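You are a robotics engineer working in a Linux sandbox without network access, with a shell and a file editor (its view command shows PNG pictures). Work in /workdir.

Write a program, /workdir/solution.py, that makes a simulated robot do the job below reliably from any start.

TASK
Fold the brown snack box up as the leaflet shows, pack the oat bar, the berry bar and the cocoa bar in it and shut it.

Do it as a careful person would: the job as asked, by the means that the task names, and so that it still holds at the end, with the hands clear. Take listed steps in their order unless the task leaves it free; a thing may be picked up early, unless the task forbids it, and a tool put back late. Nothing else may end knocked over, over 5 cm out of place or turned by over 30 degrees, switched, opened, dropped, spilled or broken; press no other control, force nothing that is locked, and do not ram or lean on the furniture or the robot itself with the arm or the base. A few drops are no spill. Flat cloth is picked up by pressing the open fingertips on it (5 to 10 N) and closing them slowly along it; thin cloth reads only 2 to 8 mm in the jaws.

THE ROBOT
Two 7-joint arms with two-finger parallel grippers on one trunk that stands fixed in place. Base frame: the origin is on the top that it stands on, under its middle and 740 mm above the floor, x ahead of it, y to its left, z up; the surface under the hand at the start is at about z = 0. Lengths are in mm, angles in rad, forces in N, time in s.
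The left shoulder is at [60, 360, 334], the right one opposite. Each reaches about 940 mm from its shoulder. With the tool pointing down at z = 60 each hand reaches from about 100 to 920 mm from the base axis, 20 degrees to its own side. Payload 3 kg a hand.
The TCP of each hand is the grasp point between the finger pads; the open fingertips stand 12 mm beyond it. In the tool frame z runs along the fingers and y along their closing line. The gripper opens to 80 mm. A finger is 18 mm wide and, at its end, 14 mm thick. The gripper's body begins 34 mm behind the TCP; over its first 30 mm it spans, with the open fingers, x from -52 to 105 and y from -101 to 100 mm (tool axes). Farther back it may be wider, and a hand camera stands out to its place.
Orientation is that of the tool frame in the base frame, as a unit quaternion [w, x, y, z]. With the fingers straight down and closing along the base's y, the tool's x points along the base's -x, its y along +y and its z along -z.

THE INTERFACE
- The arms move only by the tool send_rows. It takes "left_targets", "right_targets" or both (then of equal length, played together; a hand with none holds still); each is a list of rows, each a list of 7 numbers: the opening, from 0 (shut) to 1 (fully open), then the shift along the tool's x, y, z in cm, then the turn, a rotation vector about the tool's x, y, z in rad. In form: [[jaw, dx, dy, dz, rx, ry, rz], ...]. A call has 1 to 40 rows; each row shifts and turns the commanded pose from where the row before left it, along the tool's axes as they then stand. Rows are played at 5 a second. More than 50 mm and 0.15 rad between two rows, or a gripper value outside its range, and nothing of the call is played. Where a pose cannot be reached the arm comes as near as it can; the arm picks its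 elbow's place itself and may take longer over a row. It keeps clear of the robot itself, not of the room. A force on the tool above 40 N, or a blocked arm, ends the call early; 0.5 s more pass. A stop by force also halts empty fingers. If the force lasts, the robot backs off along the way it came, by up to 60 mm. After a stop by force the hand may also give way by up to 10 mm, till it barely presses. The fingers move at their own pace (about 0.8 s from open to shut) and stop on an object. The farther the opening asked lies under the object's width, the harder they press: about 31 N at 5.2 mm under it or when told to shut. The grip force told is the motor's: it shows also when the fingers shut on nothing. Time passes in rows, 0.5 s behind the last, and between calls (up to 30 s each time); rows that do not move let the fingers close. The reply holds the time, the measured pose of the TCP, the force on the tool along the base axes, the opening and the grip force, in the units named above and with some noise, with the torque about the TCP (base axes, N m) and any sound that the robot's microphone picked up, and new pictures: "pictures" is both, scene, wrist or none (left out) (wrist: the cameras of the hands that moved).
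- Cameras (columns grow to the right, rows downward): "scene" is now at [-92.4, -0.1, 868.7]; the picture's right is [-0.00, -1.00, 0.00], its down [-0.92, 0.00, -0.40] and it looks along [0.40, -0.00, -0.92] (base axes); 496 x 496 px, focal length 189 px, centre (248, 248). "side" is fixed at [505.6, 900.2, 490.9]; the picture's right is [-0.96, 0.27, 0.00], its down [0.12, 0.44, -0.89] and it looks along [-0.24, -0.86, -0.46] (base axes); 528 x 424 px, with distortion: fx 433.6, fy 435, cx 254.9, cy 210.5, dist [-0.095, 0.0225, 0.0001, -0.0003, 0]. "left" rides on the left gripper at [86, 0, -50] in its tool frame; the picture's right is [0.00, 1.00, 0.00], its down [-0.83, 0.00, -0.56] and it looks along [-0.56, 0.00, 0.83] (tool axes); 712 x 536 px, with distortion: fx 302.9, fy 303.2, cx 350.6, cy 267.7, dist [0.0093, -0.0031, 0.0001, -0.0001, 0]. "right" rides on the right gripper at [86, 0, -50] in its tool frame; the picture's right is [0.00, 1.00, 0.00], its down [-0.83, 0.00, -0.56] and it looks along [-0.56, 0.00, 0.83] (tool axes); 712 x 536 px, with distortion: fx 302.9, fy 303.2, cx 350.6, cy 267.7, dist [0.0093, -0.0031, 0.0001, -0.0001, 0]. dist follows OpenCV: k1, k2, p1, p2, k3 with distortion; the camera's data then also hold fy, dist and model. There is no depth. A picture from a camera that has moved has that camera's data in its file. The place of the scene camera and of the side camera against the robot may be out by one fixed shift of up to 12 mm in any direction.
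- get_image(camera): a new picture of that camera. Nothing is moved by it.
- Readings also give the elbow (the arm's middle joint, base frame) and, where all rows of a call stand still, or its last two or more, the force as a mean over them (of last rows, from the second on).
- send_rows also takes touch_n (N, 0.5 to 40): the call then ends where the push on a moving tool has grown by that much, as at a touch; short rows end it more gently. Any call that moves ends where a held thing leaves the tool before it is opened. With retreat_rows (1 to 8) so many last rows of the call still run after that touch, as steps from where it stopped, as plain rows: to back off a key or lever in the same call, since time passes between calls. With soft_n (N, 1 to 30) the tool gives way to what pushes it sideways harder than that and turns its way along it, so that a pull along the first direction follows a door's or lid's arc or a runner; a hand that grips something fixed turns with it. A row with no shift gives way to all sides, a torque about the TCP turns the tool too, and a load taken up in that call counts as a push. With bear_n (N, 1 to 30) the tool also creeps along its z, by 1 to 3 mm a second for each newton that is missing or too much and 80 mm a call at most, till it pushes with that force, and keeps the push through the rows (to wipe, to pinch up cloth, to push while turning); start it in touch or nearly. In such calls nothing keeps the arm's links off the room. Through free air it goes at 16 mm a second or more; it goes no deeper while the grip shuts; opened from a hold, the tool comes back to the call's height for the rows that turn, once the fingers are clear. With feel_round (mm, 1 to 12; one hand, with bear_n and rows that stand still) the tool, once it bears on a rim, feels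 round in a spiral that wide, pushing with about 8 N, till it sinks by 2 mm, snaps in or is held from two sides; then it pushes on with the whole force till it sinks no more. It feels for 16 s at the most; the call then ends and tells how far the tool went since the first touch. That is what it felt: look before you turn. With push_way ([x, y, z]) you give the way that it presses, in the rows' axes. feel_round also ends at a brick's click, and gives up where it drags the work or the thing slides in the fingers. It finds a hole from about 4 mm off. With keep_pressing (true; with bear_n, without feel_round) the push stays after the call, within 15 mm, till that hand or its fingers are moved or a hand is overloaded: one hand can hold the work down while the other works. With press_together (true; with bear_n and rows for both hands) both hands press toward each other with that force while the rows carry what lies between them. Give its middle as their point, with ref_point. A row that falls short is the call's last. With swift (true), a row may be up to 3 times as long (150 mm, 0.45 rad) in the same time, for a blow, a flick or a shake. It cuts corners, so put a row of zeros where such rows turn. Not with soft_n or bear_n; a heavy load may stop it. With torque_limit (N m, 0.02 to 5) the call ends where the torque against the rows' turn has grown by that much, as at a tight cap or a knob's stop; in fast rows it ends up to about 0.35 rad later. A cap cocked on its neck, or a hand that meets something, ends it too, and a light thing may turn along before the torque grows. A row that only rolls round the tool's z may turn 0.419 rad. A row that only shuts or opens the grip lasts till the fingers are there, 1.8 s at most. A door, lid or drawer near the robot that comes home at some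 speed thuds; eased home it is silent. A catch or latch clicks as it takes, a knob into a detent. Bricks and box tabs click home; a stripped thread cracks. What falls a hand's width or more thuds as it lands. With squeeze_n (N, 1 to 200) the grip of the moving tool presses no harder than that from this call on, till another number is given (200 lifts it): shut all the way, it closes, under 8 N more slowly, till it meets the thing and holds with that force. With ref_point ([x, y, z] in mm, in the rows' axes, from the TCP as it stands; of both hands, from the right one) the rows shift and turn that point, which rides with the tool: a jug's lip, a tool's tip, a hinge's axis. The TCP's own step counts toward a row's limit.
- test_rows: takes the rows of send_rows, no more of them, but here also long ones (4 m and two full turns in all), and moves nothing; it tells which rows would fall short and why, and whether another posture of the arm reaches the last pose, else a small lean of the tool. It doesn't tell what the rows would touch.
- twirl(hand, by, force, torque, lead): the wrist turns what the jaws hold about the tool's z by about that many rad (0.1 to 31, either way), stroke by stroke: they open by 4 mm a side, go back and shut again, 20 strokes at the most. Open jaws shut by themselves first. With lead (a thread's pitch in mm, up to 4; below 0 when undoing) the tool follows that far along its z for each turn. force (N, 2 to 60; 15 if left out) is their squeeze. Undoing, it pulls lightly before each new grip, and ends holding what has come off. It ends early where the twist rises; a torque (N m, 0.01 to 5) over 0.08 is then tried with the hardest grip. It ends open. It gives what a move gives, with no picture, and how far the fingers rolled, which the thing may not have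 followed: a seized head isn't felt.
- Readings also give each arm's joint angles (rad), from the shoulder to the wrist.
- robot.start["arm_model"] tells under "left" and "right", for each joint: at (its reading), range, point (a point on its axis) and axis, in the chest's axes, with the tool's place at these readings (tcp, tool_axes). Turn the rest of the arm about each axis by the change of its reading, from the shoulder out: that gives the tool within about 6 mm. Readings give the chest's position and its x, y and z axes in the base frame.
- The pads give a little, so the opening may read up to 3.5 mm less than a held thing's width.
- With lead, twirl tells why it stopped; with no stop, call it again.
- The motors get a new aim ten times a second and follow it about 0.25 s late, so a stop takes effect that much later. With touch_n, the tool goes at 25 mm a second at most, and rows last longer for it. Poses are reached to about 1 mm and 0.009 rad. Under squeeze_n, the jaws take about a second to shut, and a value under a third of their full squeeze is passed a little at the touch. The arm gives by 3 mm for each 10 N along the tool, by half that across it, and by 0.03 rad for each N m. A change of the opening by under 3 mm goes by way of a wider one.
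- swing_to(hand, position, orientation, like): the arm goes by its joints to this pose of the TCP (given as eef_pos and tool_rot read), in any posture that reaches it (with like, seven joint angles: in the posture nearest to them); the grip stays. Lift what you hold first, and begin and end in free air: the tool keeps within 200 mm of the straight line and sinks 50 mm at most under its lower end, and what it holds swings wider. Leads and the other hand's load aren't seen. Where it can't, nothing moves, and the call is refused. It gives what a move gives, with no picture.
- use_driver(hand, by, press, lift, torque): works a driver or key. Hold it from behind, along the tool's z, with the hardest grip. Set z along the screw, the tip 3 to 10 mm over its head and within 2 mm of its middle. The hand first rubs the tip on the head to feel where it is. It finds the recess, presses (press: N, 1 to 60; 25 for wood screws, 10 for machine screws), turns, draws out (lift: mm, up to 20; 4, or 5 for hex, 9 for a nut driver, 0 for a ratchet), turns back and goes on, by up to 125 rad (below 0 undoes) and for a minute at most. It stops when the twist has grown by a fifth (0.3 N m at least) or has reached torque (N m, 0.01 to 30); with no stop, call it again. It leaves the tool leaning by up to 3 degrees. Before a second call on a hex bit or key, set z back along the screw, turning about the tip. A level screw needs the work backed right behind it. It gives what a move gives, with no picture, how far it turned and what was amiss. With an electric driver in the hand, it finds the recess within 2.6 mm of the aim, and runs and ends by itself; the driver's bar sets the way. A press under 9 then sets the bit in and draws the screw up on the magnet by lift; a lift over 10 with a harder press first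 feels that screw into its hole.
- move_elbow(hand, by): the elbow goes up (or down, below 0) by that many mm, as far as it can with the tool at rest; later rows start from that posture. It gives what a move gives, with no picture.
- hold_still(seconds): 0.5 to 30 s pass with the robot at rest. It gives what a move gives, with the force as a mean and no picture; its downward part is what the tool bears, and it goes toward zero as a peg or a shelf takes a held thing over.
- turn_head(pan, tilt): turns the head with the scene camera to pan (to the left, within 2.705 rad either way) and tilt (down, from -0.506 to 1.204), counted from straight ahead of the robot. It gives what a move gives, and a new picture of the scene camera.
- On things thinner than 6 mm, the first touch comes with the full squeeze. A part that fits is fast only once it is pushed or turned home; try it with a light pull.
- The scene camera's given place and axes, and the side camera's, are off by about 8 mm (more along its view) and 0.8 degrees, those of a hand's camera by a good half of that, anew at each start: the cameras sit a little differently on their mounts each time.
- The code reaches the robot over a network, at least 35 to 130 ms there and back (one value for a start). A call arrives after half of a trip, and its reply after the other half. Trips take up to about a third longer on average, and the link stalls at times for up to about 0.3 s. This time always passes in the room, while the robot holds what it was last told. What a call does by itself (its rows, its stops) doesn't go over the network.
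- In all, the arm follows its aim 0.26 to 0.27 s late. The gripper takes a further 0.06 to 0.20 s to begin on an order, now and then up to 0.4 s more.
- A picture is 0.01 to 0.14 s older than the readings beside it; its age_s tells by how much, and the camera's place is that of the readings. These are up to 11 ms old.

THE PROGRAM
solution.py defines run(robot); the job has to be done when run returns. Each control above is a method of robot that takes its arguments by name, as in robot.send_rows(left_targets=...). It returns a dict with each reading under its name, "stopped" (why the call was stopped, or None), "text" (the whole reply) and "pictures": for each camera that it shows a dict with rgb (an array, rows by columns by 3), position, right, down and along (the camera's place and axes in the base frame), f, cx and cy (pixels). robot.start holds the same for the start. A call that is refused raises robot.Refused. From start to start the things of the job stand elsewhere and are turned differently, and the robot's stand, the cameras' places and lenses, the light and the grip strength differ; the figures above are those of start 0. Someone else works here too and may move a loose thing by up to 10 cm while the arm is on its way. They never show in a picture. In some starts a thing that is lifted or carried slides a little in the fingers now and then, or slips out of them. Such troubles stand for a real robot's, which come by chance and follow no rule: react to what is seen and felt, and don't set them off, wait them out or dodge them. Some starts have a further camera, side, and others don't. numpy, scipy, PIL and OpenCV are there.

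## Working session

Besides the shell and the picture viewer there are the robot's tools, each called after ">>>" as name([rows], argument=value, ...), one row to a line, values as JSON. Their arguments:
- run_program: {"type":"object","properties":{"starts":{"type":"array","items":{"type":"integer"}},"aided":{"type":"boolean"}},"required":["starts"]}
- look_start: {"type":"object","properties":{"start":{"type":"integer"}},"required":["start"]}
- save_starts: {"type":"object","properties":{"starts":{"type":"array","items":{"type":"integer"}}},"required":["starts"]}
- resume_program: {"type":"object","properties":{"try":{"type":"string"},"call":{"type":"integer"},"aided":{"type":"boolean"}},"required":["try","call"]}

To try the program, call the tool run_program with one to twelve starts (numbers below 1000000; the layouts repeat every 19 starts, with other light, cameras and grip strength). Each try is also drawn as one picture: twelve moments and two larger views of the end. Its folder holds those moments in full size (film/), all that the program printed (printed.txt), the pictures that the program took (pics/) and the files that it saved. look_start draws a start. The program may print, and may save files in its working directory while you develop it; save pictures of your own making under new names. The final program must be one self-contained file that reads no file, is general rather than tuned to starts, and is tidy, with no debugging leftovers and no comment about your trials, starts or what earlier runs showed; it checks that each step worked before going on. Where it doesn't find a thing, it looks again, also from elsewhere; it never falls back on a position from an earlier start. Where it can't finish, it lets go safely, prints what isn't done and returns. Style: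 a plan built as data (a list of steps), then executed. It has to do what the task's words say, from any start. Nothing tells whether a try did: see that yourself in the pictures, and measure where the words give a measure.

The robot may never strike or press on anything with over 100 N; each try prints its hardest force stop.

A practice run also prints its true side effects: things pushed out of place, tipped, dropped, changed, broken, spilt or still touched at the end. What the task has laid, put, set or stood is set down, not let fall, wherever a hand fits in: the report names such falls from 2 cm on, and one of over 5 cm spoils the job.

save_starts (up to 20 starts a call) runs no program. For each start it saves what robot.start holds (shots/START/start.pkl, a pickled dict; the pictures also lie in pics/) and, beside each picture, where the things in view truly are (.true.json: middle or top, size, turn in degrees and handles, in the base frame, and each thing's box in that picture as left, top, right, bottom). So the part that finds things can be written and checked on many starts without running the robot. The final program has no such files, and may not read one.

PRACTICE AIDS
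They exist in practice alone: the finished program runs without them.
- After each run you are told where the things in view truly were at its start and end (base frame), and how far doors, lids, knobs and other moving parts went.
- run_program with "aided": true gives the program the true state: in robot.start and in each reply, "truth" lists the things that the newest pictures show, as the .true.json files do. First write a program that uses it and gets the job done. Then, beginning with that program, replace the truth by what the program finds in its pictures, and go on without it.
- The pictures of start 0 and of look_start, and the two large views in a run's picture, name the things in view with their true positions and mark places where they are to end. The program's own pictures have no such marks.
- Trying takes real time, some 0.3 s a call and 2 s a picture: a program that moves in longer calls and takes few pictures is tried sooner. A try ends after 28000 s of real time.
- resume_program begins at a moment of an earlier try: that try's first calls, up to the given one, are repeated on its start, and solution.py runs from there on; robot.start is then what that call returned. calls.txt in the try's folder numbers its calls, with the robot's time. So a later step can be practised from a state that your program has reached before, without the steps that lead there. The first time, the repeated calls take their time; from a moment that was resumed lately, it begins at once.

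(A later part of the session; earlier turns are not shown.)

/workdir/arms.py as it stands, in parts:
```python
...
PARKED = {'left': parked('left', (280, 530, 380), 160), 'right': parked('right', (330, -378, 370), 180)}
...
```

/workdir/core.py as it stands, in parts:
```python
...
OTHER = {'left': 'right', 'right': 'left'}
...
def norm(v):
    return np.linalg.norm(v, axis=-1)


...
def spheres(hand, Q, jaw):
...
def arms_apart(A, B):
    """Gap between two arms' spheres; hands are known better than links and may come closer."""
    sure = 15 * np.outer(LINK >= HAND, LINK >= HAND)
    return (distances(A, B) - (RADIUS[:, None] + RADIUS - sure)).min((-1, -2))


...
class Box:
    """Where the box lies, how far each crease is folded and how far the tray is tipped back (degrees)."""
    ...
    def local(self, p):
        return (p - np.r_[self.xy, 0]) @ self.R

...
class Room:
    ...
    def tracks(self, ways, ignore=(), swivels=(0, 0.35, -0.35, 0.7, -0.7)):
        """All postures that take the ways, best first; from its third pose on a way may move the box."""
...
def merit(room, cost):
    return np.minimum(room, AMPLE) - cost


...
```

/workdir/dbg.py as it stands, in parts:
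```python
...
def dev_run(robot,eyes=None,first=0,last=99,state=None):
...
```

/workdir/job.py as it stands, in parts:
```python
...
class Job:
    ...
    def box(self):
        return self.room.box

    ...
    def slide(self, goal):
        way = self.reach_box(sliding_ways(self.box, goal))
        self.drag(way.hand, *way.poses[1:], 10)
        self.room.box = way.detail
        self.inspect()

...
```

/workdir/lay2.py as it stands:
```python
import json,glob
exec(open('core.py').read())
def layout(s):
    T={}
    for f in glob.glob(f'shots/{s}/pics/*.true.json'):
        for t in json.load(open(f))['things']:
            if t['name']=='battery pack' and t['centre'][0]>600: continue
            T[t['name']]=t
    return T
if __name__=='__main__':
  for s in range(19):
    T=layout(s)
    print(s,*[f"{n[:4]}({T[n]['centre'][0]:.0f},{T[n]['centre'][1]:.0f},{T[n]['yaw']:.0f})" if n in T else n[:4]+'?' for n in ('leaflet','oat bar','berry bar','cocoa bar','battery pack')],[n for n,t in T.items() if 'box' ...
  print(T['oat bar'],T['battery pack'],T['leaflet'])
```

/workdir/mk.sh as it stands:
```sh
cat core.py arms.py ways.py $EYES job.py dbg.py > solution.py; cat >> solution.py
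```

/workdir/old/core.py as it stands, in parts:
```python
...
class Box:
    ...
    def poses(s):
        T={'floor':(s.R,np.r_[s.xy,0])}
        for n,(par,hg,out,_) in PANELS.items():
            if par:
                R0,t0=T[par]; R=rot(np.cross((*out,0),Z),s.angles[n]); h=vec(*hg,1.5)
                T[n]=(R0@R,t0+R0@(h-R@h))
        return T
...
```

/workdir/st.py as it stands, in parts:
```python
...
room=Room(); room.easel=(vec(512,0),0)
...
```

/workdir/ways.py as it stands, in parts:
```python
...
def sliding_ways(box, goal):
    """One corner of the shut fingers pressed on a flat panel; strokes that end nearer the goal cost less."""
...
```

```bash
cd /workdir && sed -i 's/way = self.reach_box(sliding_ways(self.box, goal))/way = self.reach_box(sliding_ways(self.box, goal), within=8)/' job.py && cat > s10.py <<'E'
import sys,time
from st import *
from lay2 import layout
for s in eval(sys.argv[1]):
    T=layout(s); t=T['brown snack box']; room.box=Box(t['centre'][:2],(t['yaw']+360)%360-180); goal=Box((212,-40),-5); out=[]; t0=time.time()
    for _ in range(8):
        if norm(goal.xy-room.box.xy)<9 and abs(goal.yaw-room.box.yaw)<14: break
        ts=[t._replace(room=min(t.room,arms_apart(t.spheres,spheres(OTHER[t.way.hand],PARKED[OTHER[t.way.hand]][None],1)[0]).min())) for t in room.tracks(sliding_ways(room.box,goal))]
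        ts=sorted([t for t in ts if t.room>=6],key=lambda t:-merit(t.room,t.cost))
        if not ts: out.append('STUCK'); break
        w=ts[0].way; out.append(f"{w.hand[0]}{np.round(room.box.local(w.poses[1][0])[:2]).astype(int).tolist()} r{ts[0].room:.0f}->({w.detail.xy[0]:.0f},{w.detail.xy[1]:.0f},{w.detail.yaw:.0f})"); room.box=w.detail
    print(s,t['centre'][:2],round((t['yaw']+360)%360-180),*out,f'{time.time()-t0:.0f}s',flush=True)
E
export OMP_NUM_THREADS=1 OPENBLAS_NUM_THREADS=1; (python3 s10.py "range(0,10)" > /tmp/a.txt 2>&1 & python3 s10.py "range(10,19)" > /tmp/b.txt 2>&1; wait); cat /tmp/a.txt /tmp/b.txt
```

```text
0 [191.0, -192.0] -11 l[-4, -13] r44->(212,-40,-11) 7s
1 [40.0, 192.0] 1 l[97, -288] r36->(123,44,2) l[107, 13] r36->(212,-39,-5) 13s
2 [191.0, -168.0] -19 l[110, 105] r45->(216,-45,-3) 8s
3 [163.0, 128.0] -13 r[-12, -7] r39->(211,-35,-15) 8s
4 [196.0, -119.0] -37 r[114, 106] r28->(195,-17,-15) l[115, -103] r39->(229,-28,-12) l[3, 13] r45->(212,-40,-12) 23s
5 [106.0, -195.0] 6 l[104, 107] r48->(209,-60,-1) l[6, 13] r45->(212,-40,-1) 14s
6 [120.0, -201.0] 4 l[-13, 46] r45->(207,-57,1) l[6, 12] r45->(212,-40,1) 14s
7 [89.0, -167.0] -3 l[37, 55] r45->(208,-45,-5) 7s
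8 [180.0, -29.0] 3 l[7, 12] r45->(212,-40,2) 9s
9 [210.0, -82.0] 0 l[6, 12] r45->(212,-40,-0) 10s
10 [217.0, 30.0] 14 r[103, -127] r31->(206,-45,-2) 9s
11 [141.0, 140.0] -6 r[-5, -63] r37->(204,-18,-6) l[5, 13] r45->(212,-40,-7) 19s
12 [181.0, -109.0] -25 l[112, -130] r39->(218,-36,-8) 8s
13 [48.0, -175.0] -20 l[113, 133] r45->(162,-54,-16) l[117, -178] r44->(212,-38,-11) 15s
14 [56.0, 173.0] -1 l[117, -221] r42->(147,29,-1) l[106, -37] r42->(212,-40,-5) 15s
15 [100.0, 163.0] 8 l[111, -164] r45->(170,14,2) l[7, 12] r41->(212,-40,1) 16s
16 [43.0, 179.0] -20 r[39, -9] r40->(153,52,-24) l[103, -239] r41->(251,-30,-14) l[3, 14] r45->(212,-40,-14) 23s
17 [126.0, -176.0] 24 l[126, 118] r36->(229,-67,7) l[8, 12] r45->(212,-40,7) 17s
18 [229.0, -226.0] 10 l[-42, 126] r38->(229,-62,5) l[7, 12] r45->(212,-40,5) 17s
```

```bash
cd /workdir && sh mk.sh <<'E'
def run(robot): dev_run(robot)
E
python3 dry.py 8 | cut -c1-150 | tail
```

```text
===== 8
   tight 7 fold_side side- right {'joints': -1}
   park berry [302. 453.   0. 119.] [370 430   0  90]
   ! 338 19 pack berry: the berry bar is hard to reach
end 413 703 s; real 91 cpu 92 (204.4,33.0,0.0) side+=81 side-=81 fe+=86 fe-=86 be+=86 be-=86 front=88 top=85 inner=94 back=88 lid=92 flap=59 wing+=91 
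```

>>> run_program(starts=[36,35,23,27], aided=true)

```text
start 36: the program ran to its end; ended at 670 s after 379 calls; force stops 2, the hardest at 40 N; side effects: none; picture: runs/090_start36/film.png
truly, at the start (base frame, mm): brown snack box middle [126.0, -176.0, 2.0], turned -156.0 degrees; oat bar middle [363.0, 330.0, 10.0], turned -176.0 degrees; brown snack box inside top [126.0, -178.0, 3.0], turned -156.0 degrees; berry bar middle [510.0, 294.0, 10.0], turned 3.0 degrees; cocoa bar middle [325.0, -330.0, 13.0], turned 108.0 degrees; leaflet middle [503.0, -212.0, 133.0], turned -86.0 degrees; brown snack box left lid wing middle [311.0, -344.0, 2.0], turned to -0.0 degrees (shut 90.0, open 0.0); battery pack middle [500.0, 170.0, 13.0], turned -168.0 degrees; brown snack box left back ear middle [273.0, -236.0, 2.0], turned to 0.0 degrees (shut 90.0, open 0.0); brown snack box lid flap middle [261.0, -478.0, 2.0], turned to 0.0 degrees (shut 90.0, open 0.0); charging chart middle [761.0, -150.0, 133.0], turned 90.0 degrees; brown snack box lid middle [218.0, -382.0, 2.0], turned to 0.0 degrees (shut 90.0, open 0.0); brown snack box back wall middle [173.0, -282.0, 2.0], turned to -0.0 degrees (shut 90.0, open 0.0); brown snack box left side middle [226.0, -131.0, 2.0], turned to 0.0 degrees (shut 90.0, open 0.0)
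truly, at the end (base frame, mm): brown snack box middle [264.0, -41.0, 2.0], turned -180.0 degrees; oat bar middle [357.0, 407.0, 10.0], turned -176.0 degrees; brown snack box inside top [264.0, -43.0, 3.0], turned -180.0 degrees; berry bar middle [510.0, 294.0, 10.0], turned 3.0 degrees; cocoa bar middle [399.0, -530.0, 10.0], turned 90.0 degrees; brown snack box right side middle [174.0, -42.0, 25.0], turned to 83.3 degrees (shut 90.0, open 0.0); brown snack box right front ear middle [200.0, 59.0, 28.0], turned to 64.8 degrees (shut 90.0, open 0.0); brown snack box right back ear middle [201.0, -133.0, 28.0], turned to 83.2 degrees (shut 90.0, open 0.0); brown snack box left front ear middle [325.0, 48.0, 30.0], turned to 88.0 degrees (shut 90.0, open 0.0); brown snack box left side middle [354.0, -41.0, 25.0], turned to 80.3 degrees (shut 90.0, open 0.0); brown snack box left back ear middle [328.0, -131.0, 29.0], turned to 86.0 degrees (shut 90.0, open 0.0); brown snack box front wall middle [263.0, 74.0, 2.0], turned to 0.0 degrees (shut 90.0, open 0.0); brown snack box back wall middle [264.0, -157.0, 2.0], turned to -0.0 degrees (shut 90.0, open 0.0); brown snack box wall top middle [263.0, 101.0, 2.0], turned to -0.1 degrees (shut 90.0, open 0.0); brown snack box inner wall middle [263.0, 127.0, 2.0], turned to 0.2 degrees (shut 90.0, open 0.0); brown snack box lid middle [265.0, -267.0, 2.0], turned to 0.0 degrees (shut 90.0, open 0.0)
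truly, parts that move: brown snack box left lid wing turns from 90 (shut) to 0 (open) degrees: -0 at the start, -0 to 0.2 on the way, 0.1 at the end; brown snack box left back ear turns from 90 (shut) to 0 (open) degrees: 0 at the start, -14.9 to 157.9 on the way, 86 at the end; brown snack box lid flap turns from 90 (shut) to 0 (open) degrees: 0 at the start, 0 to 0.1 on the way, 0.1 at the end; brown snack box lid turns from 90 (shut) to 0 (open) degrees: 0 at the start, -0.1 to 0.3 on the way, 0 at the end; brown snack box back wall turns from 90 (shut) to 0 (open) degrees: -0 at the start, -0.3 to 0.1 on the way, -0 at the end; brown snack box left side turns from 90 (shut) to 0 (open) degrees: 0 at the start, 0 to 141.7 on the way, 80.3 at the end; brown snack box right lid wing turns from 90 (shut) to 0 (open) degrees: 0 at the start, 0 to 0.2 on the way, 0.2 at the end; brown snack box front wall turns from 90 (shut) to 0 (open) degrees: -0 at the start, -0 to 0.2 on the way, 0 at the end
   ! 46 3 clear_bar oat: the oat bar is not in the fingers
   ! 96 6 fold_side side+: no free way for the left arm
   ! 115 6 fold_side side+: no free way for the left arm
   ! 134 6 fold_side side+: no free way for the left arm
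   ! 281 9 fold_ear back ear+: the left hand was stopped: stopped in row 2 (left hand): the force on the tool passed its limit at 40 N (the r
   ! 348 11 fold_ear front ear-: the left hand was stopped: stopped in row 16 (right hand): the force on the tool passed its limit at 40 N (the
   ! 365 11 fold_ear front ear-: there is no room for both hands
   ! 370 11 fold_ear front ear-: there is no room for both hands
   ! 373 11 fold_ear front ear-: there is no room for both hands
   ! 376 11 fold_ear front ear-: there is no room for both hands
FAILED 11 fold an ear in there is no room for both hands
end 379 670 s; real 671 cpu 179 (263.6,-41.4,0.3) side+=80 side-=83 fe+=88 fe-=65 be+=86 be-=83

start 35: the program ran to its end; ended at 937 s after 687 calls; force stops 0; side effects: none; picture: runs/090_start35/film.png
truly, at the start (base frame, mm): brown snack box middle [43.0, 179.0, 2.0], turned 160.0 degrees; oat bar middle [280.0, 367.0, 10.0], turned 89.0 degrees; brown snack box inside top [43.0, 178.0, 3.0], turned 160.0 degrees; berry bar middle [333.0, 580.0, 10.0], turned -128.0 degrees; cocoa bar middle [455.0, -292.0, 10.0], turned -162.0 degrees; battery pack middle [450.0, 420.0, 13.0], turned -168.0 degrees; charging chart middle [711.0, 100.0, 133.0], turned 90.0 degrees; leaflet middle [366.0, 21.0, 133.0], turned -87.0 degrees; brown snack box left front ear middle [187.0, 251.0, 2.0], turned to -0.0 degrees (shut 90.0, open 0.0)
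truly, at the end (base frame, mm): brown snack box middle [212.0, -40.0, 2.0], turned 148.0 degrees; oat bar middle [488.0, -413.0, 10.0], turned -90.0 degrees; brown snack box inside top [211.0, -42.0, 3.0], turned 148.0 degrees; berry bar middle [333.0, 580.0, 10.0], turned -128.0 degrees; cocoa bar middle [490.0, 582.0, 10.0], turned -90.0 degrees; brown snack box back wall middle [150.0, -138.0, 2.0], turned to 0.0 degrees (shut 90.0, open 0.0); brown snack box left side middle [305.0, -99.0, 2.0], turned to 0.2 degrees (shut 90.0, open 0.0); brown snack box left back ear middle [243.0, -196.0, 2.0], turned to 0.1 degrees (shut 90.0, open 0.0); brown snack box right side middle [118.0, 19.0, 2.0], turned to 0.2 degrees (shut 90.0, open 0.0); brown snack box front wall middle [273.0, 57.0, 2.0], turned to 0.0 degrees (shut 90.0, open 0.0); brown snack box right back ear middle [57.0, -78.0, 2.0], turned to 0.1 degrees (shut 90.0, open 0.0); brown snack box left front ear middle [367.0, 0.0, 2.0], turned to -0.0 degrees (shut 90.0, open 0.0); brown snack box wall top middle [288.0, 80.0, 2.0], turned to -0.0 degrees (shut 90.0, open 0.0); brown snack box lid middle [91.0, -231.0, 2.0], turned to -0.0 degrees (shut 90.0, open 0.0); brown snack box right front ear middle [181.0, 118.0, 2.0], turned to -0.0 degrees (shut 90.0, open 0.0); brown snack box inner wall middle [302.0, 102.0, 2.0], turned to -0.0 degrees (shut 90.0, open 0.0)
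truly, parts that move: brown snack box left front ear turns from 90 (shut) to 0 (open) degrees: -0 at the start, -0 to -0 on the way, -0 at the end; brown snack box inner wall turns from 90 (shut) to 0 (open) degrees: 0 at the start, 0 to 0 on the way, -0 at the end; brown snack box left side turns from 90 (shut) to 0 (open) degrees: 0 at the start, 0 to 0.2 on the way, 0.2 at the end; brown snack box left back ear turns from 90 (shut) to 0 (open) degrees: 0 at the start, 0 to 0.1 on the way, 0.1 at the end; brown snack box left lid wing turns from 90 (shut) to 0 (open) degrees: 0 at the start, 0 to 0.1 on the way, 0.1 at the end; brown snack box back wall turns from 90 (shut) to 0 (open) degrees: -0 at the start, -0 to -0 on the way, 0 at the end; brown snack box front wall turns from 90 (shut) to 0 (open) degrees: -0 at the start, -0 to -0 on the way, 0 at the end; brown snack box lid turns from 90 (shut) to 0 (open) degrees: 0 at the start, 0 to 0 on the way, -0 at the end
   ! 83 3 clear_bar oat: no free way for the right arm
   ! 232 6 fold_side side+: the box does not get to its place
   ! 345 6 fold_side side+: the box does not get to its place
   ! 458 6 fold_side side+: the box does not get to its place
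   ! 571 6 fold_side side+: the box does not get to its place
   ! 684 6 fold_side side+: the box does not get to its place
FAILED 6 fold the first side wall up the box does not get to its place
end 687 937 s; real 825 cpu 123 (211.6,-40.2,-32.3)

start 23: the program ran to its end; ended at 834 s after 507 calls; force stops 6, the hardest at 53 N; side effects: none; picture: runs/090_start23/film.png
truly, at the start (base frame, mm): brown snack box middle [197.0, -119.0, 2.0], turned 143.0 degrees; oat bar middle [551.0, 444.0, 10.0], turned 60.0 degrees; brown snack box inside top [195.0, -120.0, 3.0], turned 143.0 degrees; berry bar middle [327.0, 366.0, 10.0], turned -175.0 degrees; cocoa bar middle [438.0, -478.0, 10.0], turned 58.0 degrees; battery pack middle [500.0, 270.0, 13.0], turned -168.0 degrees; leaflet middle [500.0, -62.0, 133.0], turned -91.0 degrees; brown snack box left front ear middle [355.0, -91.0, 2.0], turned to -0.0 degrees (shut 90.0, open 0.0); brown snack box left side middle [284.0, -185.0, 2.0], turned to 0.0 degrees (shut 90.0, open 0.0); charging chart middle [761.0, -50.0, 133.0], turned 90.0 degrees; battery pack middle [960.0, 260.0, 28.0], turned 90.0 degrees; brown snack box left back ear middle [215.0, -277.0, 2.0], turned to 0.0 degrees (shut 90.0, open 0.0); battery pack middle [960.0, 150.0, 28.0], turned 90.0 degrees
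truly, at the end (base frame, mm): brown snack box middle [282.0, -73.0, 2.0], turned 179.0 degrees; oat bar middle [551.0, 444.0, 10.0], turned 60.0 degrees; brown snack box inside top [282.0, -75.0, 3.0], turned 179.0 degrees; berry bar middle [370.0, 430.0, 10.0], turned -180.0 degrees; cocoa bar middle [438.0, -478.0, 10.0], turned 58.0 degrees; brown snack box inner wall middle [284.0, 44.0, 65.0], turned to 1.0 degrees (shut 90.0, open 0.0); brown snack box right front ear middle [223.0, 18.0, 28.0], turned to 85.0 degrees (shut 90.0, open 0.0); brown snack box wall top middle [284.0, 50.0, 39.0], turned to 54.1 degrees (shut 90.0, open 0.0); brown snack box front wall middle [284.0, 34.0, 19.0], turned to 47.0 degrees (shut 90.0, open 0.0); brown snack box right side middle [193.0, -72.0, 25.0], turned to 83.2 degrees (shut 90.0, open 0.0); brown snack box left front ear middle [344.0, 17.0, 28.0], turned to 85.4 degrees (shut 90.0, open 0.0); brown snack box left side middle [372.0, -74.0, 25.0], turned to 83.0 degrees (shut 90.0, open 0.0); brown snack box right back ear middle [218.0, -164.0, 28.0], turned to 82.4 degrees (shut 90.0, open 0.0); brown snack box left back ear middle [344.0, -164.0, 28.0], turned to 85.8 degrees (shut 90.0, open 0.0); brown snack box back wall middle [281.0, -189.0, 2.0], turned to -0.0 degrees (shut 90.0, open 0.0); leaflet middle [515.0, -63.0, 133.0], turned -92.0 degrees
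truly, parts that move: brown snack box left front ear turns from 90 (shut) to 0 (open) degrees: -0 at the start, -10.6 to 156.2 on the way, 85.4 at the end; brown snack box left side turns from 90 (shut) to 0 (open) degrees: 0 at the start, 0 to 139.6 on the way, 83 at the end; brown snack box left back ear turns from 90 (shut) to 0 (open) degrees: 0 at the start, -10.6 to 158.1 on the way, 85.8 at the end; brown snack box left lid wing turns from 90 (shut) to 0 (open) degrees: 0 at the start, 0 to 0.2 on the way, 0.2 at the end; brown snack box right side turns from 90 (shut) to 0 (open) degrees: 0 at the start, 0 to 139.8 on the way, 83.2 at the end; brown snack box back wall turns from 90 (shut) to 0 (open) degrees: -0 at the start, -0.5 to 0.3 on the way, -0 at the end; brown snack box front wall turns from 90 (shut) to 0 (open) degrees: -0 at the start, -0 to 85.4 on the way, 47 at the end; brown snack box right back ear turns from 90 (shut) to 0 (open) degrees: 0 at the start, -39.7 to 151.7 on the way, 82.4 at the end
   ! 156 7 fold_side side-: the right hand was stopped: out of reach
   ! 159 7 fold_side side-: the right hand was stopped: out of reach
   ! 162 7 fold_side side-: the right hand was stopped: out of reach
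   ! 219 8 fold_ear front ear+: the left hand was stopped: stopped in row 12 (left hand): the force on the tool passed its limit at 45 N (the 
   ! 382 13 roll_over: the left hand was stopped: stopped in row 2 (left hand): the force on the tool passed its limit at 45 N (the r
   ! 413 13 roll_over: the left hand was stopped: stopped in row 2 (left hand): the force on the tool passed its limit at 45 N (the r
   ! 444 13 roll_over: the left hand was stopped: stopped in row 2 (left hand): the force on the tool passed its limit at 53 N (the r
   ! 467 13 roll_over: the left hand was stopped: stopped in row 2 (left hand): the force on the tool passed its limit at 50 N (the r
   ! 499 13 roll_over: the left hand was stopped: stopped in row 2 (left hand): the force on the tool passed its limit at 49 N (the r
FAILED 13 roll the front wall over till its tabs click the left hand was stopped: stopped in row 2 (left hand): the force on the tool passed its limit at 49 N (the readings are from after the stop); the commanded pose is now the measured one
end 507 834 s; real 751 cpu 107 (282.2,-73.2,-0.6) side+=83 side-=83 fe+=85 fe-=85 be+=86 be-=82 front=47 top=54

start 27: the program ran to its end; ended at 650 s after 390 calls; force stops 5, the hardest at 52 N; side effects: none; picture: runs/090_start27/film.png
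truly, at the start (base frame, mm): brown snack box middle [180.0, -29.0, 2.0], turned -177.0 degrees; oat bar middle [523.0, 417.0, 10.0], turned -24.0 degrees; brown snack box inside top [180.0, -30.0, 3.0], turned -177.0 degrees; berry bar middle [302.0, 453.0, 10.0], turned 119.0 degrees; cocoa bar middle [376.0, -563.0, 10.0], turned -75.0 degrees; leaflet middle [415.0, -79.0, 133.0], turned -89.0 degrees; battery pack middle [500.0, 270.0, 13.0], turned -168.0 degrees; brown snack box left back ear middle [297.0, -137.0, 2.0], turned to 0.0 degrees (shut 90.0, open 0.0); brown snack box left lid wing middle [294.0, -251.0, 2.0], turned to 0.0 degrees (shut 90.0, open 0.0); charging chart middle [761.0, -50.0, 133.0], turned 90.0 degrees; brown snack box left side middle [290.0, -22.0, 2.0], turned to 0.0 degrees (shut 90.0, open 0.0); brown snack box lid middle [194.0, -253.0, 2.0], turned to 0.0 degrees (shut 90.0, open 0.0); brown snack box back wall middle [187.0, -144.0, 2.0], turned to -0.0 degrees (shut 90.0, open 0.0); brown snack box left front ear middle [283.0, 95.0, 2.0], turned to -0.0 degrees (shut 90.0, open 0.0); brown snack box lid flap middle [200.0, -359.0, 2.0], turned to 0.0 degrees (shut 90.0, open 0.0)
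truly, at the end (base frame, mm): brown snack box middle [283.0, -67.0, 2.0], turned 180.0 degrees; oat bar middle [523.0, 417.0, 10.0], turned -24.0 degrees; brown snack box inside top [283.0, -69.0, 3.0], turned 180.0 degrees; berry bar middle [302.0, 453.0, 10.0], turned 119.0 degrees; cocoa bar middle [376.0, -563.0, 10.0], turned -75.0 degrees; brown snack box inner wall middle [283.0, 52.0, 65.0], turned to 2.7 degrees (shut 90.0, open 0.0); brown snack box left front ear middle [343.0, 23.0, 28.0], turned to 85.6 degrees (shut 90.0, open 0.0); brown snack box wall top middle [283.0, 57.0, 39.0], turned to 51.6 degrees (shut 90.0, open 0.0); brown snack box left side middle [372.0, -67.0, 25.0], turned to 83.8 degrees (shut 90.0, open 0.0); brown snack box front wall middle [283.0, 41.0, 19.0], turned to 46.2 degrees (shut 90.0, open 0.0); brown snack box right front ear middle [223.0, 23.0, 28.0], turned to 87.1 degrees (shut 90.0, open 0.0); leaflet middle [519.0, -79.0, 133.0], turned -91.0 degrees; brown snack box left back ear middle [345.0, -157.0, 28.0], turned to 85.8 degrees (shut 90.0, open 0.0); brown snack box right side middle [194.0, -66.0, 25.0], turned to 83.8 degrees (shut 90.0, open 0.0); brown snack box right back ear middle [219.0, -158.0, 28.0], turned to 83.3 degrees (shut 90.0, open 0.0); brown snack box back wall middle [282.0, -182.0, 2.0], turned to -0.0 degrees (shut 90.0, open 0.0)
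truly, parts that move: brown snack box left back ear turns from 90 (shut) to 0 (open) degrees: 0 at the start, -13 to 157.3 on the way, 85.8 at the end; brown snack box left lid wing turns from 90 (shut) to 0 (open) degrees: 0 at the start, 0 to 0.5 on the way, 0.2 at the end; brown snack box left side turns from 90 (shut) to 0 (open) degrees: 0 at the start, 0 to 140.7 on the way, 83.8 at the end; brown snack box lid turns from 90 (shut) to 0 (open) degrees: 0 at the start, -0.3 to 0.4 on the way, -0 at the end; brown snack box back wall turns from 90 (shut) to 0 (open) degrees: -0 at the start, -0.2 to 0.3 on the way, -0 at the end; brown snack box left front ear turns from 90 (shut) to 0 (open) degrees: -0 at the start, -13 to 156.4 on the way, 85.6 at the end; brown snack box lid flap turns from 90 (shut) to 0 (open) degrees: 0 at the start, 0 to 0.1 on the way, 0.1 at the end; brown snack box front wall turns from 90 (shut) to 0 (open) degrees: -0 at the start, -0 to 86.5 on the way, 46.2 at the end
   ! 104 7 fold_side side-: the right hand was stopped: out of reach
   ! 107 7 fold_side side-: the right hand was stopped: out of reach
   ! 110 7 fold_side side-: the right hand was stopped: out of reach
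   ! 113 7 fold_side side-: the right hand was stopped: out of reach
   ! 116 7 fold_side side-: the right hand was stopped: out of reach
   ! 119 7 fold_side side-: the right hand was stopped: out of reach
   ! 297 13 roll_over: the right hand was stopped: stopped in row 2 (right hand): the force on the tool passed its limit at 40 N (the
   ! 317 13 roll_over: the left hand was stopped: stopped in row 2 (left hand): the force on the tool passed its limit at 52 N (the r
   ! 348 13 roll_over: the left hand was stopped: stopped in row 2 (left hand): the force on the tool passed its limit at 43 N (the r
   ! 362 13 roll_over: the right hand was stopped: stopped in row 2 (right hand): the force on the tool passed its limit at 40 N (the
   ! 381 13 roll_over: the left hand was stopped: stopped in row 3 (left hand): the force on the tool passed its limit at 40 N (the r
FAILED 13 roll the front wall over till its tabs click the left hand was stopped: stopped in row 3 (left hand): the force on the tool passed its limit at 40 N (the readings are from after the stop); the commanded pose is now the measured one
end 390 649 s; real 566 cpu 62 (282.6,-66.8,-0.3) side+=84 side-=84 fe+=86 fe-=87 be+=86 be-=83 front=46 top=52 inner=3
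```

```bash
cd /workdir && awk '/STEP 13/{f=1} f' runs/090_start27/log.txt | cut -c1-200 | head -64; sed -n 234,277p old/ops_084.py
```

```text
 291  509.0 == STEP 13 roll_over real 450 cpu 54
 291  509.0    begin 26 l[25,0]
 292  511.2      send_ l [ -0.1  36.3 249.4] F [0.1 0.2 0.2] w 39.5
 293  514.8      swing l [ 25.2 181.5 121.9] F [ 0.4  0.8 -0.2] w 39.5
 293  514.8    begin 21 r[20,-118,90,-20]
 294  517.8      swing r [  20.5 -122.2   82. ] F [ 0.7 -0.1  0.4] w 80.0
 296  517.8    fit_box [62, 63]  (282.4,-59.3,0.3) side+=84 side-=84 fe+=86 fe-=87 be+=86 be-=84 front=37 top=46 inner=3 0.0s
 297  519.5      send_ r [  18.  -122.4   17.5] F [-0.7  0.1  3.5] w 80.0 stopped in row 2 (right hand): the force on the tool passed its limit at 40 N (the readings are from after the stop); the comm
 297  519.5 !! TROUBLE the right hand was stopped: stopped in row 2 (right hand): the force on the tool passed its limit at 40 N (the readings are from after the stop); the commanded pose is now the m
 298  520.6      send_ r [  15.4 -122.3   88.2] F [-0.  -1.3 -0.7] w 80.0
 299  524.1      swing r [  45.6 -318.9  370.3] F [-1.3  0.5  0.3] w 80.0
 299  524.1    begin 47 l[0]
 300  525.4      send_ l [ 25.  181.3 122. ] F [-0.5 -0.2  0.5] w 79.3
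 301  527.4      swing l [-58.5  75.4 249.9] F [-0.6 -0.1  0.3] w 79.3
 303  527.4    fit_box [64, 65]  (282.4,-59.4,0.3) side+=84 side-=84 fe+=86 fe-=87 be+=86 be-=84 front=37 top=46 inner=3 0.0s
 303  527.4    begin 26 l[25,0]
 304  529.6      send_ l [-58.2  75.7 249.6] F [-0.6 -0.5 -0.1] w 39.5
 305  531.6      swing l [ 25.2 182.  122.1] F [ 0.2  0.5 -0.1] w 39.5
 305  531.6    begin 21 r[20,-118,90,-20]
 306  534.7      swing r [  20.2 -121.6   82.1] F [0.  0.3 0.4] w 80.0
 308  534.7    fit_box [66, 67]  (282.4,-59.3,0.3) side+=84 side-=84 fe+=86 fe-=87 be+=86 be-=84 front=37 top=46 inner=3 0.0s
 309  536.1      send_ r [  21.1 -123.1   17.7] F [-0.7  0.5  1.5] w 80.0
 310  537.9      send_ r [  21.3 -123.1   17.4] F [-1.  -0.1  7.3] w 80.0 bear_n=7
 311  538.8      send_ r [  21.3 -123.1   17.3] F [-2.   1.  14.1] w 80.0
 312  540.2      send_ r [  21.3 -123.1   17. ] F [-4.5  0.2 25.3] w 80.0 bear_n=25
 313  541.2      send_ l [ 26.3 178.7  84.7] F [-0.3 -0.7  0.1] w 39.5
 314  544.3      send_ l [24.3 95.8 85.6] F [0.4 0.9 1.3] w 39.6
 315  545.7      send_ l [25.4 85.2 65.6] F [-2.7  0.9  2.9] w 39.4
 316  547.0      send_ l [25.4 80.8 61.6] F [-3.6  4.6 32.7] w 28.4
 317  548.0      send_ l [25.8 78.5 62.3] F [ 1.3 -0.   2.9] w 27.5 stopped in row 2 (left hand): the force on the tool passed its limit at 52 N (the readings are from after the stop); the commanded p
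 317  548.0 !! TROUBLE the left hand was stopped: stopped in row 2 (left hand): the force on the tool passed its limit at 52 N (the readings are from after the stop); the commanded pose is now the mea
 318  548.9      send_ l [24.6 79.2 84.6] F [0.9 0.8 1.1] w 27.5
 319  549.8      send_ r [  21.1 -122.9   24.8] F [-0.7  0.5 -0.5] w 80.0
 320  550.8      send_ r [  20.9 -123.8   86.2] F [ 0.4 -0.8  0.2] w 80.0
 321  554.2      swing r [  45.6 -318.6  369.9] F [0.1 0.5 0.1] w 80.0
 321  554.2    begin 47 l[0]
 322  555.6      send_ l [24.9 79.1 84.7] F [-0.8  0.5  0.4] w 79.9
 323  557.5      swing l [-58.6  75.5 248.8] F [-0.7  0.4 -0.1] w 79.8
 325  557.5    fit_box [68, 69]  (282.2,-82.2,-0.6) side+=84 side-=84 fe+=86 fe-=87 be+=86 be-=83 front=44 top=50 inner=3 0.0s
 325  557.5    begin 28 l[-89,0,-90,1]
 326  559.9      send_ l [-59.9  97.4 249. ] F [0.9 0.4 0.6] w 40.0
 327  563.3      swing l [-89.1  -0.6  85.3] F [ 0.6  0.4 -0.3] w 40.0
 328  563.3    fit_box [70]  (282.2,-82.2,-0.6) side+=84 side-=84 fe+=86 fe-=87 be+=86 be-=83 front=44 top=50 inner=3 0.0s
 329  564.5      send_ l [-88.2   0.4  36.4] F [ 0.  -0.5  0.3] w 40.0
 330  565.8      send_ l [-88.5   0.6  36.2] F [0.4 0.3 0.7] w 2.7
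 331  566.8      send_ l [-86.5  22.3  36.3] F [0.4 0.1 0.5] w 2.7
 332  568.1      send_ l [-89.    1.1  36.2] F [-0.3  0.  -1.3] w 40.0
 333  569.1      send_ l [-88.5   1.7  86.4] F [ 0.   0.  -0.4] w 40.0
 334  569.1    fit_box [71]  (282.4,-60.0,-0.2) side+=84 side-=84 fe+=86 fe-=87 be+=86 be-=83 front=44 top=50 inner=3 0.0s
 334  569.1    begin 27 l[25,0]
 335  571.5      swing l [-85.4   1.3 147. ] F [ 0.4 -0.5  0.1] w 40.0
 336  573.8      swing l [ 24.6 182.2 122.3] F [-0.3  0.2  0.1] w 40.0
 336  573.8    begin 19 r[20,-118,90,-20]
 337  576.8      swing r [  20.  -121.6   81.7] F [ 0.3 -0.7 -0.5] w 80.0
 339  576.8    fit_box [72, 73]  (282.4,-59.9,-0.2) side+=84 side-=84 fe+=86 fe-=87 be+=86 be-=83 front=44 top=50 inner=3 0.0s
 340  578.2      send_ r [  20.6 -121.1   18.6] F [-0.   0.2 -0.3] w 80.0
 341  580.1      send_ r [  21.  -121.4   17.3] F [-1.1 -0.3  8.7] w 80.0 bear_n=7
 342  580.9      send_ r [  21.  -121.4   17.2] F [-2.   0.2 14.8] w 80.0
 343  582.4      send_ r [  21.  -121.4   17. ] F [-3.6  1.1 25.6] w 80.0 bear_n=25
 344  583.2      send_ l [ 25.5 167.3  89.7] F [-0.3  0.3  0.5] w 40.0
 345  586.1      send_ l [24.2 93.9 82.6] F [0.1 1.5 1.1] w 39.4
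 346  587.5      send_ l [24.8 87.  64.9] F [-0.5  0.3  3. ] w 39.6
 347  588.8      send_ l [25.4 80.1 61.3] F [-4.2  3.2 30.2] w 29.1
 348  589.8      send_ l [25.9 78.5 62.4] F [-0.3  0.7 13.1] w 29.8 stopped in row 2 (left hand): the force on the tool passed its limit at 43 N (the readings are from after the stop); the commanded p
    def fork(self, u, az, inner, outer, z):
        """Jaws along v, their pads that far outside the front crease."""
        return (*self.box.pose((u, 91.5 + (inner + outer) / 2, z + TIP), down(az)), (outer - inner) / 80)

    def fork_ways(self):
        return [Way(hand, 0.5, [self.fork(u, az, out, out + 40, z)[:2] for out, z in ((65, 110), (65, 72), (-25, 50), (-30, 20))], abs(u) / 10, (u, az))
                for u in (-48, -25, 0, 25, 48) for az in (0, 180) for hand in OTHER]

    def front_wall(self):
        arms = self.arms
        hand, detail = self.pair(self.lifting('front', (-12, 0, 12), (-42, 50)),
                                 holding(self.box, [(u, -58) for u in (-20, 0, 20)], (-90,), (0,)), ignore=('box',))
        self.eyes.look(hand)
        lifter = Lifter(self.box, EDGES['front'], *detail); L = 101
        self.catch(hand, lifter, 12); self.eyes.look(hand)
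        arms.move(hand, *[lifter.pose(L * cos(a), L * sin(a) - 14) for a in (55, 68, 80, 88)], step=10); st(self); self.eyes.look(hand)
        over = [lifter.pose(*chain(80, t, t / 5, 35)) for t in (30, 42, 54, 66, 78)]
        arms.move(hand, *over[:3], step=8); st(self); self.eyes.look(hand)
        arms.move(hand, *over[3:], step=8); st(self); self.eyes.look(hand); arms.wait(2)
        arms.move(hand, *over[3:0:-1], lifter.pose(10, 85), lifter.pose(35, 85), lifter.pose(45, 115), step=15); self.eyes.look(hand)
        arms.rise(OTHER[hand])

    def roll_over(self):
        arms = self.arms
        hand, (u, az) = self.pair(self.fork_ways(), holding(self.box, [(u, v) for u in (-20, 0, 20) for v in (-118, -170)], (90, -90), (0, -20)),
                                  lambda w, h: abs(h.detail[1] + 118) / 8)
        self.eyes.look(hand)
        def go(*points, **kw):
            arms.move(hand, *[self.fork(u, az, *p) for p in points], step=8, **kw); st(self); self.eyes.look(hand)
        def behind(*angles):
            out, z = chain(*angles, 36); return out + 14.3, out + 54.3, z
        f, t, i = (self.box.angles[n] for n in ('front', 'top', 'inner'))
        first = behind(f, t, i)
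        arms.move(hand, self.fork(u, az, first[0] + 12, first[1] + 12, first[2]))
        go(first, behind((f + 83) / 2, t + 3, i + 1), behind(83, t + 12, i + 4))
        go(behind(84, 72, 13), behind(85, 80, 15))
        go((-23, 9, 44), (-23, 5, 38))
        go((-25, 2, 28), (-26, 2, 20))
        go((-17, 2, 20))
        arms.move(hand, self.fork(u, az, -3.5, -3.5, 20), still=3); st(self); self.eyes.look(hand)
        arms.grip(hand, 0.4); arms.rise(hand); arms.grip(hand, 0.0)
        arms.move(hand, self.box.pose((u, 88, 70), down(az))); arms.move(hand, still=10, bear_n=20); self.eyes.look(hand)
        arms.rise(hand); arms.rise(OTHER[hand])
```

```bash
cd /workdir && grep -l "click" runs/0[5-8]*/printed.txt; for r in $(grep -l "click" runs/0[5-8]*/printed.txt | tail -2); do echo == $r; grep -B32 -A3 -m1 "click" $r | cut -c1-220; done; sed -n 28,37p old/ops_084.py
```

```text
runs/066_start8/printed.txt
== runs/066_start8/printed.txt
   BOX [289.7 -57.6] 0.1  side+=88 fe+=90 fe-=90 be+=86 be-=85 front=90 top=74 inner=106
 | l [24.9 88.  33.7] F [-2.3  2.7 14.8] w 9.3 | r [  20.3 -123.4   17.1] F [-2.5  1.4 24.7] w 79.6
   BOX [289.6 -58.1] 0.2 
 | l [25.  88.4 33.5] F [-4.5  3.5 20.8] w 9.3 | r [  20.2 -123.    17.1] F [-2.5  1.  24.5] w 79.6
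   BOX [289.6 -58.1] 0.2 
 | l [25.1 88.3 33.4] F [-6.   5.8 33.1] w 9.3 | r [  20.2 -123.1   17.1] F [-3.4  1.6 24.8] w 79.6
   BOX [289.6 -58.1] 0.2 
   BOX [289.6 -58.1] 0.2  top=76 inner=102
   BOX [289.6 -58.1] 0.2 
   > heard: click, click
 | l [26.2 85.8 62.4] F [-5.7  0.6 18.2] w 0.0 | r [  20.3 -123.1   17.1] F [-2.3  2.1 24.9] w 79.7
   BOX [289.9 -58. ] 0.0  top=86 inner=93
   BOX [289.9 -58. ] 0.0 


def chain(front, top, inner, along):
    """A point on the inner wall's outside, as distance from the front crease and height."""
    total = front + top + inner
    return (47 * heading(front) + 7.1 * heading(front + top) + along * heading(total) + 1.5 * heading(total - 90) + 1.5 * Y)[:2]


class Lifter:
    """The flat side of the shut fingers, facing the free edge of a panel."""
```

```bash
cd /workdir && for r in 064 065 066; do echo == $r; ls runs/${r}_start8/; cut -c1-170 runs/${r}_start8/printed.txt | tail -42; done 2>&1 | head -150
```

```text
== 064
calls.txt
film
film.png
pics
printed.txt
solution.py
   BOX [274.4  -0.6] -0.3  side+=89 side-=90 fe+=-21 fe-=-28 be+=-21 be-=-40
  pair 23 ('left', (0,), {'box': 22, 'easel': 23}) ('right', (-50, -50, 180, 0), {})
   swing off [-0.12, 0.0, 0.11, 0.0, -0.04, -0.0, 0.04]
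part | l [ 64.1 149.5  21.9] F [-0.3  0.7  0.5] w 0.1
   BOX [274.4  -0.4] -0.3  side+=93 fe+=38
over | l [62.7 63.8 28.1] F [ 0.6  0.8 -0.2] w 0.1
   BOX [274.5  -0.4] -0.2  side+=82 fe+=159
   BOX [274.4  -0.4] -0.3  fe+=87
  pair -11 ('right', (0,), {'mast': 10, 'box': 20}) ('left', (50, 115, 180, -20), {'box': 3})
Traceback (most recent call last):
  File "solution.py", line 829, in run
    for n in ('front ear+','front ear-','back ear+','back ear-'): j.ear(n,160,1)
                                                                  ~~~~~^^^^^^^^^
  File "solution.py", line 785, in ear
    hand, detail = self.pair(*options)
                   ~~~~~~~~~^^^^^^^^^^
  File "solution.py", line 664, in pair
    raise Trouble('no room for both hands')
<run_path>.Trouble: no room for both hands
real 50 {'get_image': [6, 8.2], 'swing_to': [3, 11.6], 'send_rows': [10, 21.9], 'hold_still': [1, 1.9]}
== 065
calls.txt
film
film.png
pics
printed.txt
solution.py
   BOX [288.8 -58. ] 0.0  side+=79 side-=76 fe+=87 fe-=85 be+=86 be-=85 front=4
  pair 17 ('left', (-12, 0), {'joints': 23}) ('right', (0, -58, -90, 0), {'joints': 23, 'box': 12})
   swing off [-0.08, -0.0, 0.08, -0.0, -0.02, 0.0, 0.01]
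   BOX [289.2 -58.2] -0.0 
 edge 99.0 1.1 [ 1.6 13.6  6.3] up [90.4 35.7] [2.4 4.5 0.6]
   BOX [289.3 -58. ] 0.1  front=5
 edge 98.7 1.1 [ 2.  11.   4.8] up [77.7 54.7] [-0.9  3.2 -0.2]
   BOX [289.4 -58. ] 0.2  front=31 top=9 inner=8
 | l [ 12.9 103.   99.5] F [1.3 1.1 1.7] w 0.1
   BOX [289.4 -58. ] 0.2  fe-=87 front=81 top=12
 | l [13.1 74.6 89.3] F [-1.1  2.8  4.7] w 0.1
   BOX [289.4 -58. ] 0.2  fe+=112 fe-=106 front=94 top=26 inner=13
 | l [13.8 64.7 72.4] F [-0.  -0.8  6.9] w 0.1
   BOX [289.4 -58. ] 0.2  side+=81 side-=81 fe+=109 fe-=111 top=60
   BOX [289.6 -58. ] 0.2  side+=79 fe+=88 fe-=85 front=51 top=32 inner=2
  pair 26 ('left', (25, 180), {'box': -9}) ('right', (20, -118, 90, -20), {})
   swing off [-0.1, 0.0, 0.11, -0.0, 0.04, 0.01, -0.03]
   swing off [-0.08, -0.0, 0.08, 0.0, 0.0, 0.0, -0.0]
   BOX [289.5 -57.7] 0.2 
 | l [ 24.7 104.9  94.7] F [ 0.7  1.4 -0.7] w 39.7
   BOX [289.5 -57.7] 0.2  fe-=89 front=85 top=41 inner=3
 | l [25.6 86.7 66.5] F [ 1.7 -0.9  3.8] w 40.0
   BOX [289.5 -57.7] 0.2  side+=85 fe+=95 fe-=95 front=88 top=70 inner=17
 | l [25.6 81.3 53.9] F [ 1.  -0.5  5.1] w 28.1
   BOX [289.5 -57.7] 0.2  side+=90 fe+=91 fe-=91 top=96
 | l [25.1 79.3 32.6] F [0.1 0.1 5.1] w 28.2
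   BOX [289.5 -57.7] 0.2  inner=49
 | l [25.4 82.6 32.2] F [ 1.2 -2.2  4.7] w 21.0
   BOX [289.5 -57.7] 0.2  inner=61
 | l [25.2 86.3 33.5] F [-2.2 -3.4  7.1] w 13.2
   BOX [289.4 -57.5] 0.3  side+=88 top=73 inner=98
   BOX [289.4 -57.5] 0.3  top=70 inner=107
   BOX [289.4 -58. ] 0.2  side-=88
real 115 {'get_image': [21, 27.8], 'swing_to': [6, 11.9], 'send_rows': [33, 70.2], 'hold_still': [1, 3.1]}
== 066
calls.txt
film
film.png
pics
printed.txt
solution.py
   BOX [289.7 -57.6] 0.1  side+=88 fe+=90 fe-=90 be+=86 be-=85 front=90 top=74 inner=106
 | l [24.9 88.  33.7] F [-2.3  2.7 14.8] w 9.3 | r [  20.3 -123.4   17.1] F [-2.5  1.4 24.7] w 79.6
   BOX [289.6 -58.1] 0.2 
 | l [25.  88.4 33.5] F [-4.5  3.5 20.8] w 9.3 | r [  20.2 -123.    17.1] F [-2.5  1.  24.5] w 79.6
   BOX [289.6 -58.1] 0.2 
 | l [25.1 88.3 33.4] F [-6.   5.8 33.1] w 9.3 | r [  20.2 -123.1   17.1] F [-3.4  1.6 24.8] w 79.6
   BOX [289.6 -58.1] 0.2 
   BOX [289.6 -58.1] 0.2  top=76 inner=102
   BOX [289.6 -58.1] 0.2 
   > heard: click, click
 | l [26.2 85.8 62.4] F [-5.7  0.6 18.2] w 0.0 | r [  20.3 -123.1   17.1] F [-2.3  2.1 24.9] w 79.7
   BOX [289.9 -58. ] 0.0  top=86 inner=93
   BOX [289.9 -58. ] 0.0 
real 117 {'get_image': [11, 14.1], 'send_rows': [9, 19.6]}
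```

```bash
cd /workdir && awk '/STEP 7/{f=1} f' runs/090_start27/log.txt | cut -c1-300 | head -24; echo; awk '/STEP 3/{f=1} f' runs/090_start36/log.txt | cut -c1-200 | head -30;
```

```text
  93  164.7 == STEP 7 fold_side side- real 135 cpu 17
  93  164.7    begin 28 r[89,0,-90,1]
  94  169.4      swing l [ 81.9 569.1 380.4] F [-0.  -0.3 -0.2] w 80.0
  95  170.7      send_ r [ 112.9 -340.2  369.9] F [ 1.3 -0.2 -0.4] w 40.2
  96  174.0      swing r [88.7 -0.3 84.7] F [ 0.1 -0.2 -0.6] w 40.2
  97  174.0    fit_box [31]  (210.0,-40.6,1.2) side+=84 0.0s
  98  175.4      send_ r [89.3  0.8 36.2] F [ 0.4 -0.5 -0.9] w 40.2
  99  176.6      send_ r [89.2  0.6 36.3] F [ 1.  -0.3  0.4] w 2.3
 100  181.9      send_ r [  3.3 -77.4  36.6] F [ 1.1 -0.3  0.8] w 2.3
 101  183.1      send_ r [87.9 -0.2 36.6] F [0.1 0.2 0.1] w 39.5
 102  184.5      send_ r [88.9 -1.  64.8] F [ 0.8 -0.4 -0.1] w 39.5 right hand out of reach, approached as far as the arm can: row 2 (row 2: joint 4 at its end (1 is at the shoulder); short by 22.0 mm and 0.0 rad)
 102  184.5      TIGHT {'joints': 1} [2.12, 0.05, -0.98, 3.03, 0.47, 0.09, 0.67]
 103  185.5      send_ r [88.6 -0.7 66.9] F [ 0.2  0.1 -1. ] w 39.5 right hand out of reach, approached as far as the arm can: row 1 (row 1: joint 4 at its end (1 is at the shoulder); short by 17.0 mm and 0.0 rad)
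 103  185.5      TIGHT {'joints': 1} [2.39, 0.05, -1.23, 3.03, 0.51, 0.1, 0.65]
 104  186.6      send_ r [89.  -0.9 78.3] F [ 0.4 -0.  -0.6] w 39.5 right hand out of reach, approached as far as the arm can: row 1 (row 1: joint 1 at its end (1 is at the shoulder); short by 7.0 mm and 0.0 rad)
 104  186.6      TIGHT {'joints': 1} [2.86, 0.35, -1.51, 2.96, 1.17, 0.39, 0.21]
 104  186.6 !! TROUBLE the right hand was stopped: out of reach
 105  187.4      send_ r [89.1 -0.4 78.3] F [-0.3  0.2 -0.4] w 39.5 right hand out of reach, approached as far as the arm can: row 1 (row 1: joint 1 at its end (1 is at the shoulder); short by 6.0 mm and 0.0 rad)
 105  187.4      TIGHT {'joints': 2} [2.85, 0.37, -1.51, 2.96, 1.18, 0.4, 0.2]
 106  188.4      send_ r [88.4  0.5 78.9] F [ 0.1 -0.  -0.1] w 39.5 right hand out of reach, approached as far as the arm can: row 1 (row 1: joint 1 at its end (1 is at the shoulder); short by 7.0 mm and 0.0 rad)
 106  188.4      TIGHT {'joints': 1} [2.86, 0.37, -1.51, 2.96, 1.17, 0.4, 0.2]
 107  189.3      send_ r [88.3  0.4 79. ] F [ 0.1 -1.  -0.7] w 39.5 right hand out of reach, approached as far as the arm can: row 1 (row 1: joint 1 at its end (1 is at the shoulder); short by 5.0 mm and 0.0 rad)
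 107  189.3      TIGHT {'joints': 1} [2.86, 0.37, -1.51, 2.96, 1.17, 0.4, 0.2]
 107  189.3 !! TROUBLE the right hand was stopped: out of reach

  40   53.8 == STEP 3 clear_bar oat real 42 cpu 3
  40   53.8    find_bar [15, 16, 17] oat [ 363.  330.    0. -176.] 0.0s
  40   53.8    find_bar [15, 16, 17] berry [510. 294.   0.   3.] 0.0s
  40   53.8    find_bar [15, 16, 17] cocoa [ 325. -330.    3.  108.] 0.0s
  40   53.8    begin 44 l[363,330,0,-176,-18]
  41   71.9      send_ l [428.3 582.2 380.2] F [ 0.2 -0.1 -1.1] w 52.1
  42   74.2      swing l [422.3 365.3  90.8] F [0.5 0.6 0.6] w 52.1
  43   74.2    find_bar [18] oat [ 363.  330.    0. -176.] 0.0s
  44   75.1      send_ l [423.5 366.3  61.8] F [-0.2  0.6 -0.2] w 52.1
  45   77.3      send_ l [423.4 366.4  21.6] F [-0.3  0.7 -0.2] w 52.1 touch_n=4
  46   79.8      send_ l [423.5 366.3  21.2] F [-0.3  0.3  0. ] w 0.1 squeeze_n=16
  46   79.8 !! TROUBLE the oat bar is not in the fingers
  47   81.2      send_ l [423.5 366.4  21.2] F [ 0.5 -0.8 -0.3] w 46.5 squeeze_n=200
  48   82.2      send_ l [424.7 366.7  83.9] F [-0.1 -0.1  1.1] w 46.5
  49   84.5      swing l [428.2 582.4 380.4] F [-0.6 -0.2 -0.5] w 46.5
  52   84.5    find_bar [19, 20, 21] oat [ 357.  407.    0. -176.] 0.0s
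  52   84.5    find_bar [19, 20, 21] berry [510. 294.   0.   3.] 0.0s
  52   84.5    find_bar [19, 20, 21] cocoa [ 325. -330.    3.  108.] 0.0s
  52   84.5 == STEP 4 clear_bar berry real 76 cpu 20
  52   84.5    find_bar [19, 20, 21] oat [ 357.  407.    0. -176.] 0.0s
  52   84.5    find_bar [19, 20, 21] berry [510. 294.   0.   3.] 0.0s
  52   84.5    find_bar [19, 20, 21] cocoa [ 325. -330.    3.  108.] 0.0s
  52   84.5 == STEP 5 clear_bar cocoa real 76 cpu 20
  52   84.5    find_bar [19, 20, 21] oat [ 357.  407.    0. -176.] 0.0s
  52   84.5    find_bar [19, 20, 21] berry [510. 294.   0.   3.] 0.0s
  52   84.5    find_bar [19, 20, 21] cocoa [ 325. -330.    3.  108.] 0.0s
  52   84.5    begin 18 r[325,-330,3,108,-36] ea18
  53   99.4      send_ r [ 104.4 -267.7  370.3] F [-0.1  0.7  0. ] w 52.2
  54  101.6      swing r [ 119.3 -221.8   95.8] F [-0.3  0.9  0.3] w 52.2
  55  101.6    find_bar [22] cocoa [ 325. -330.    3.  108.] 0.0s
```

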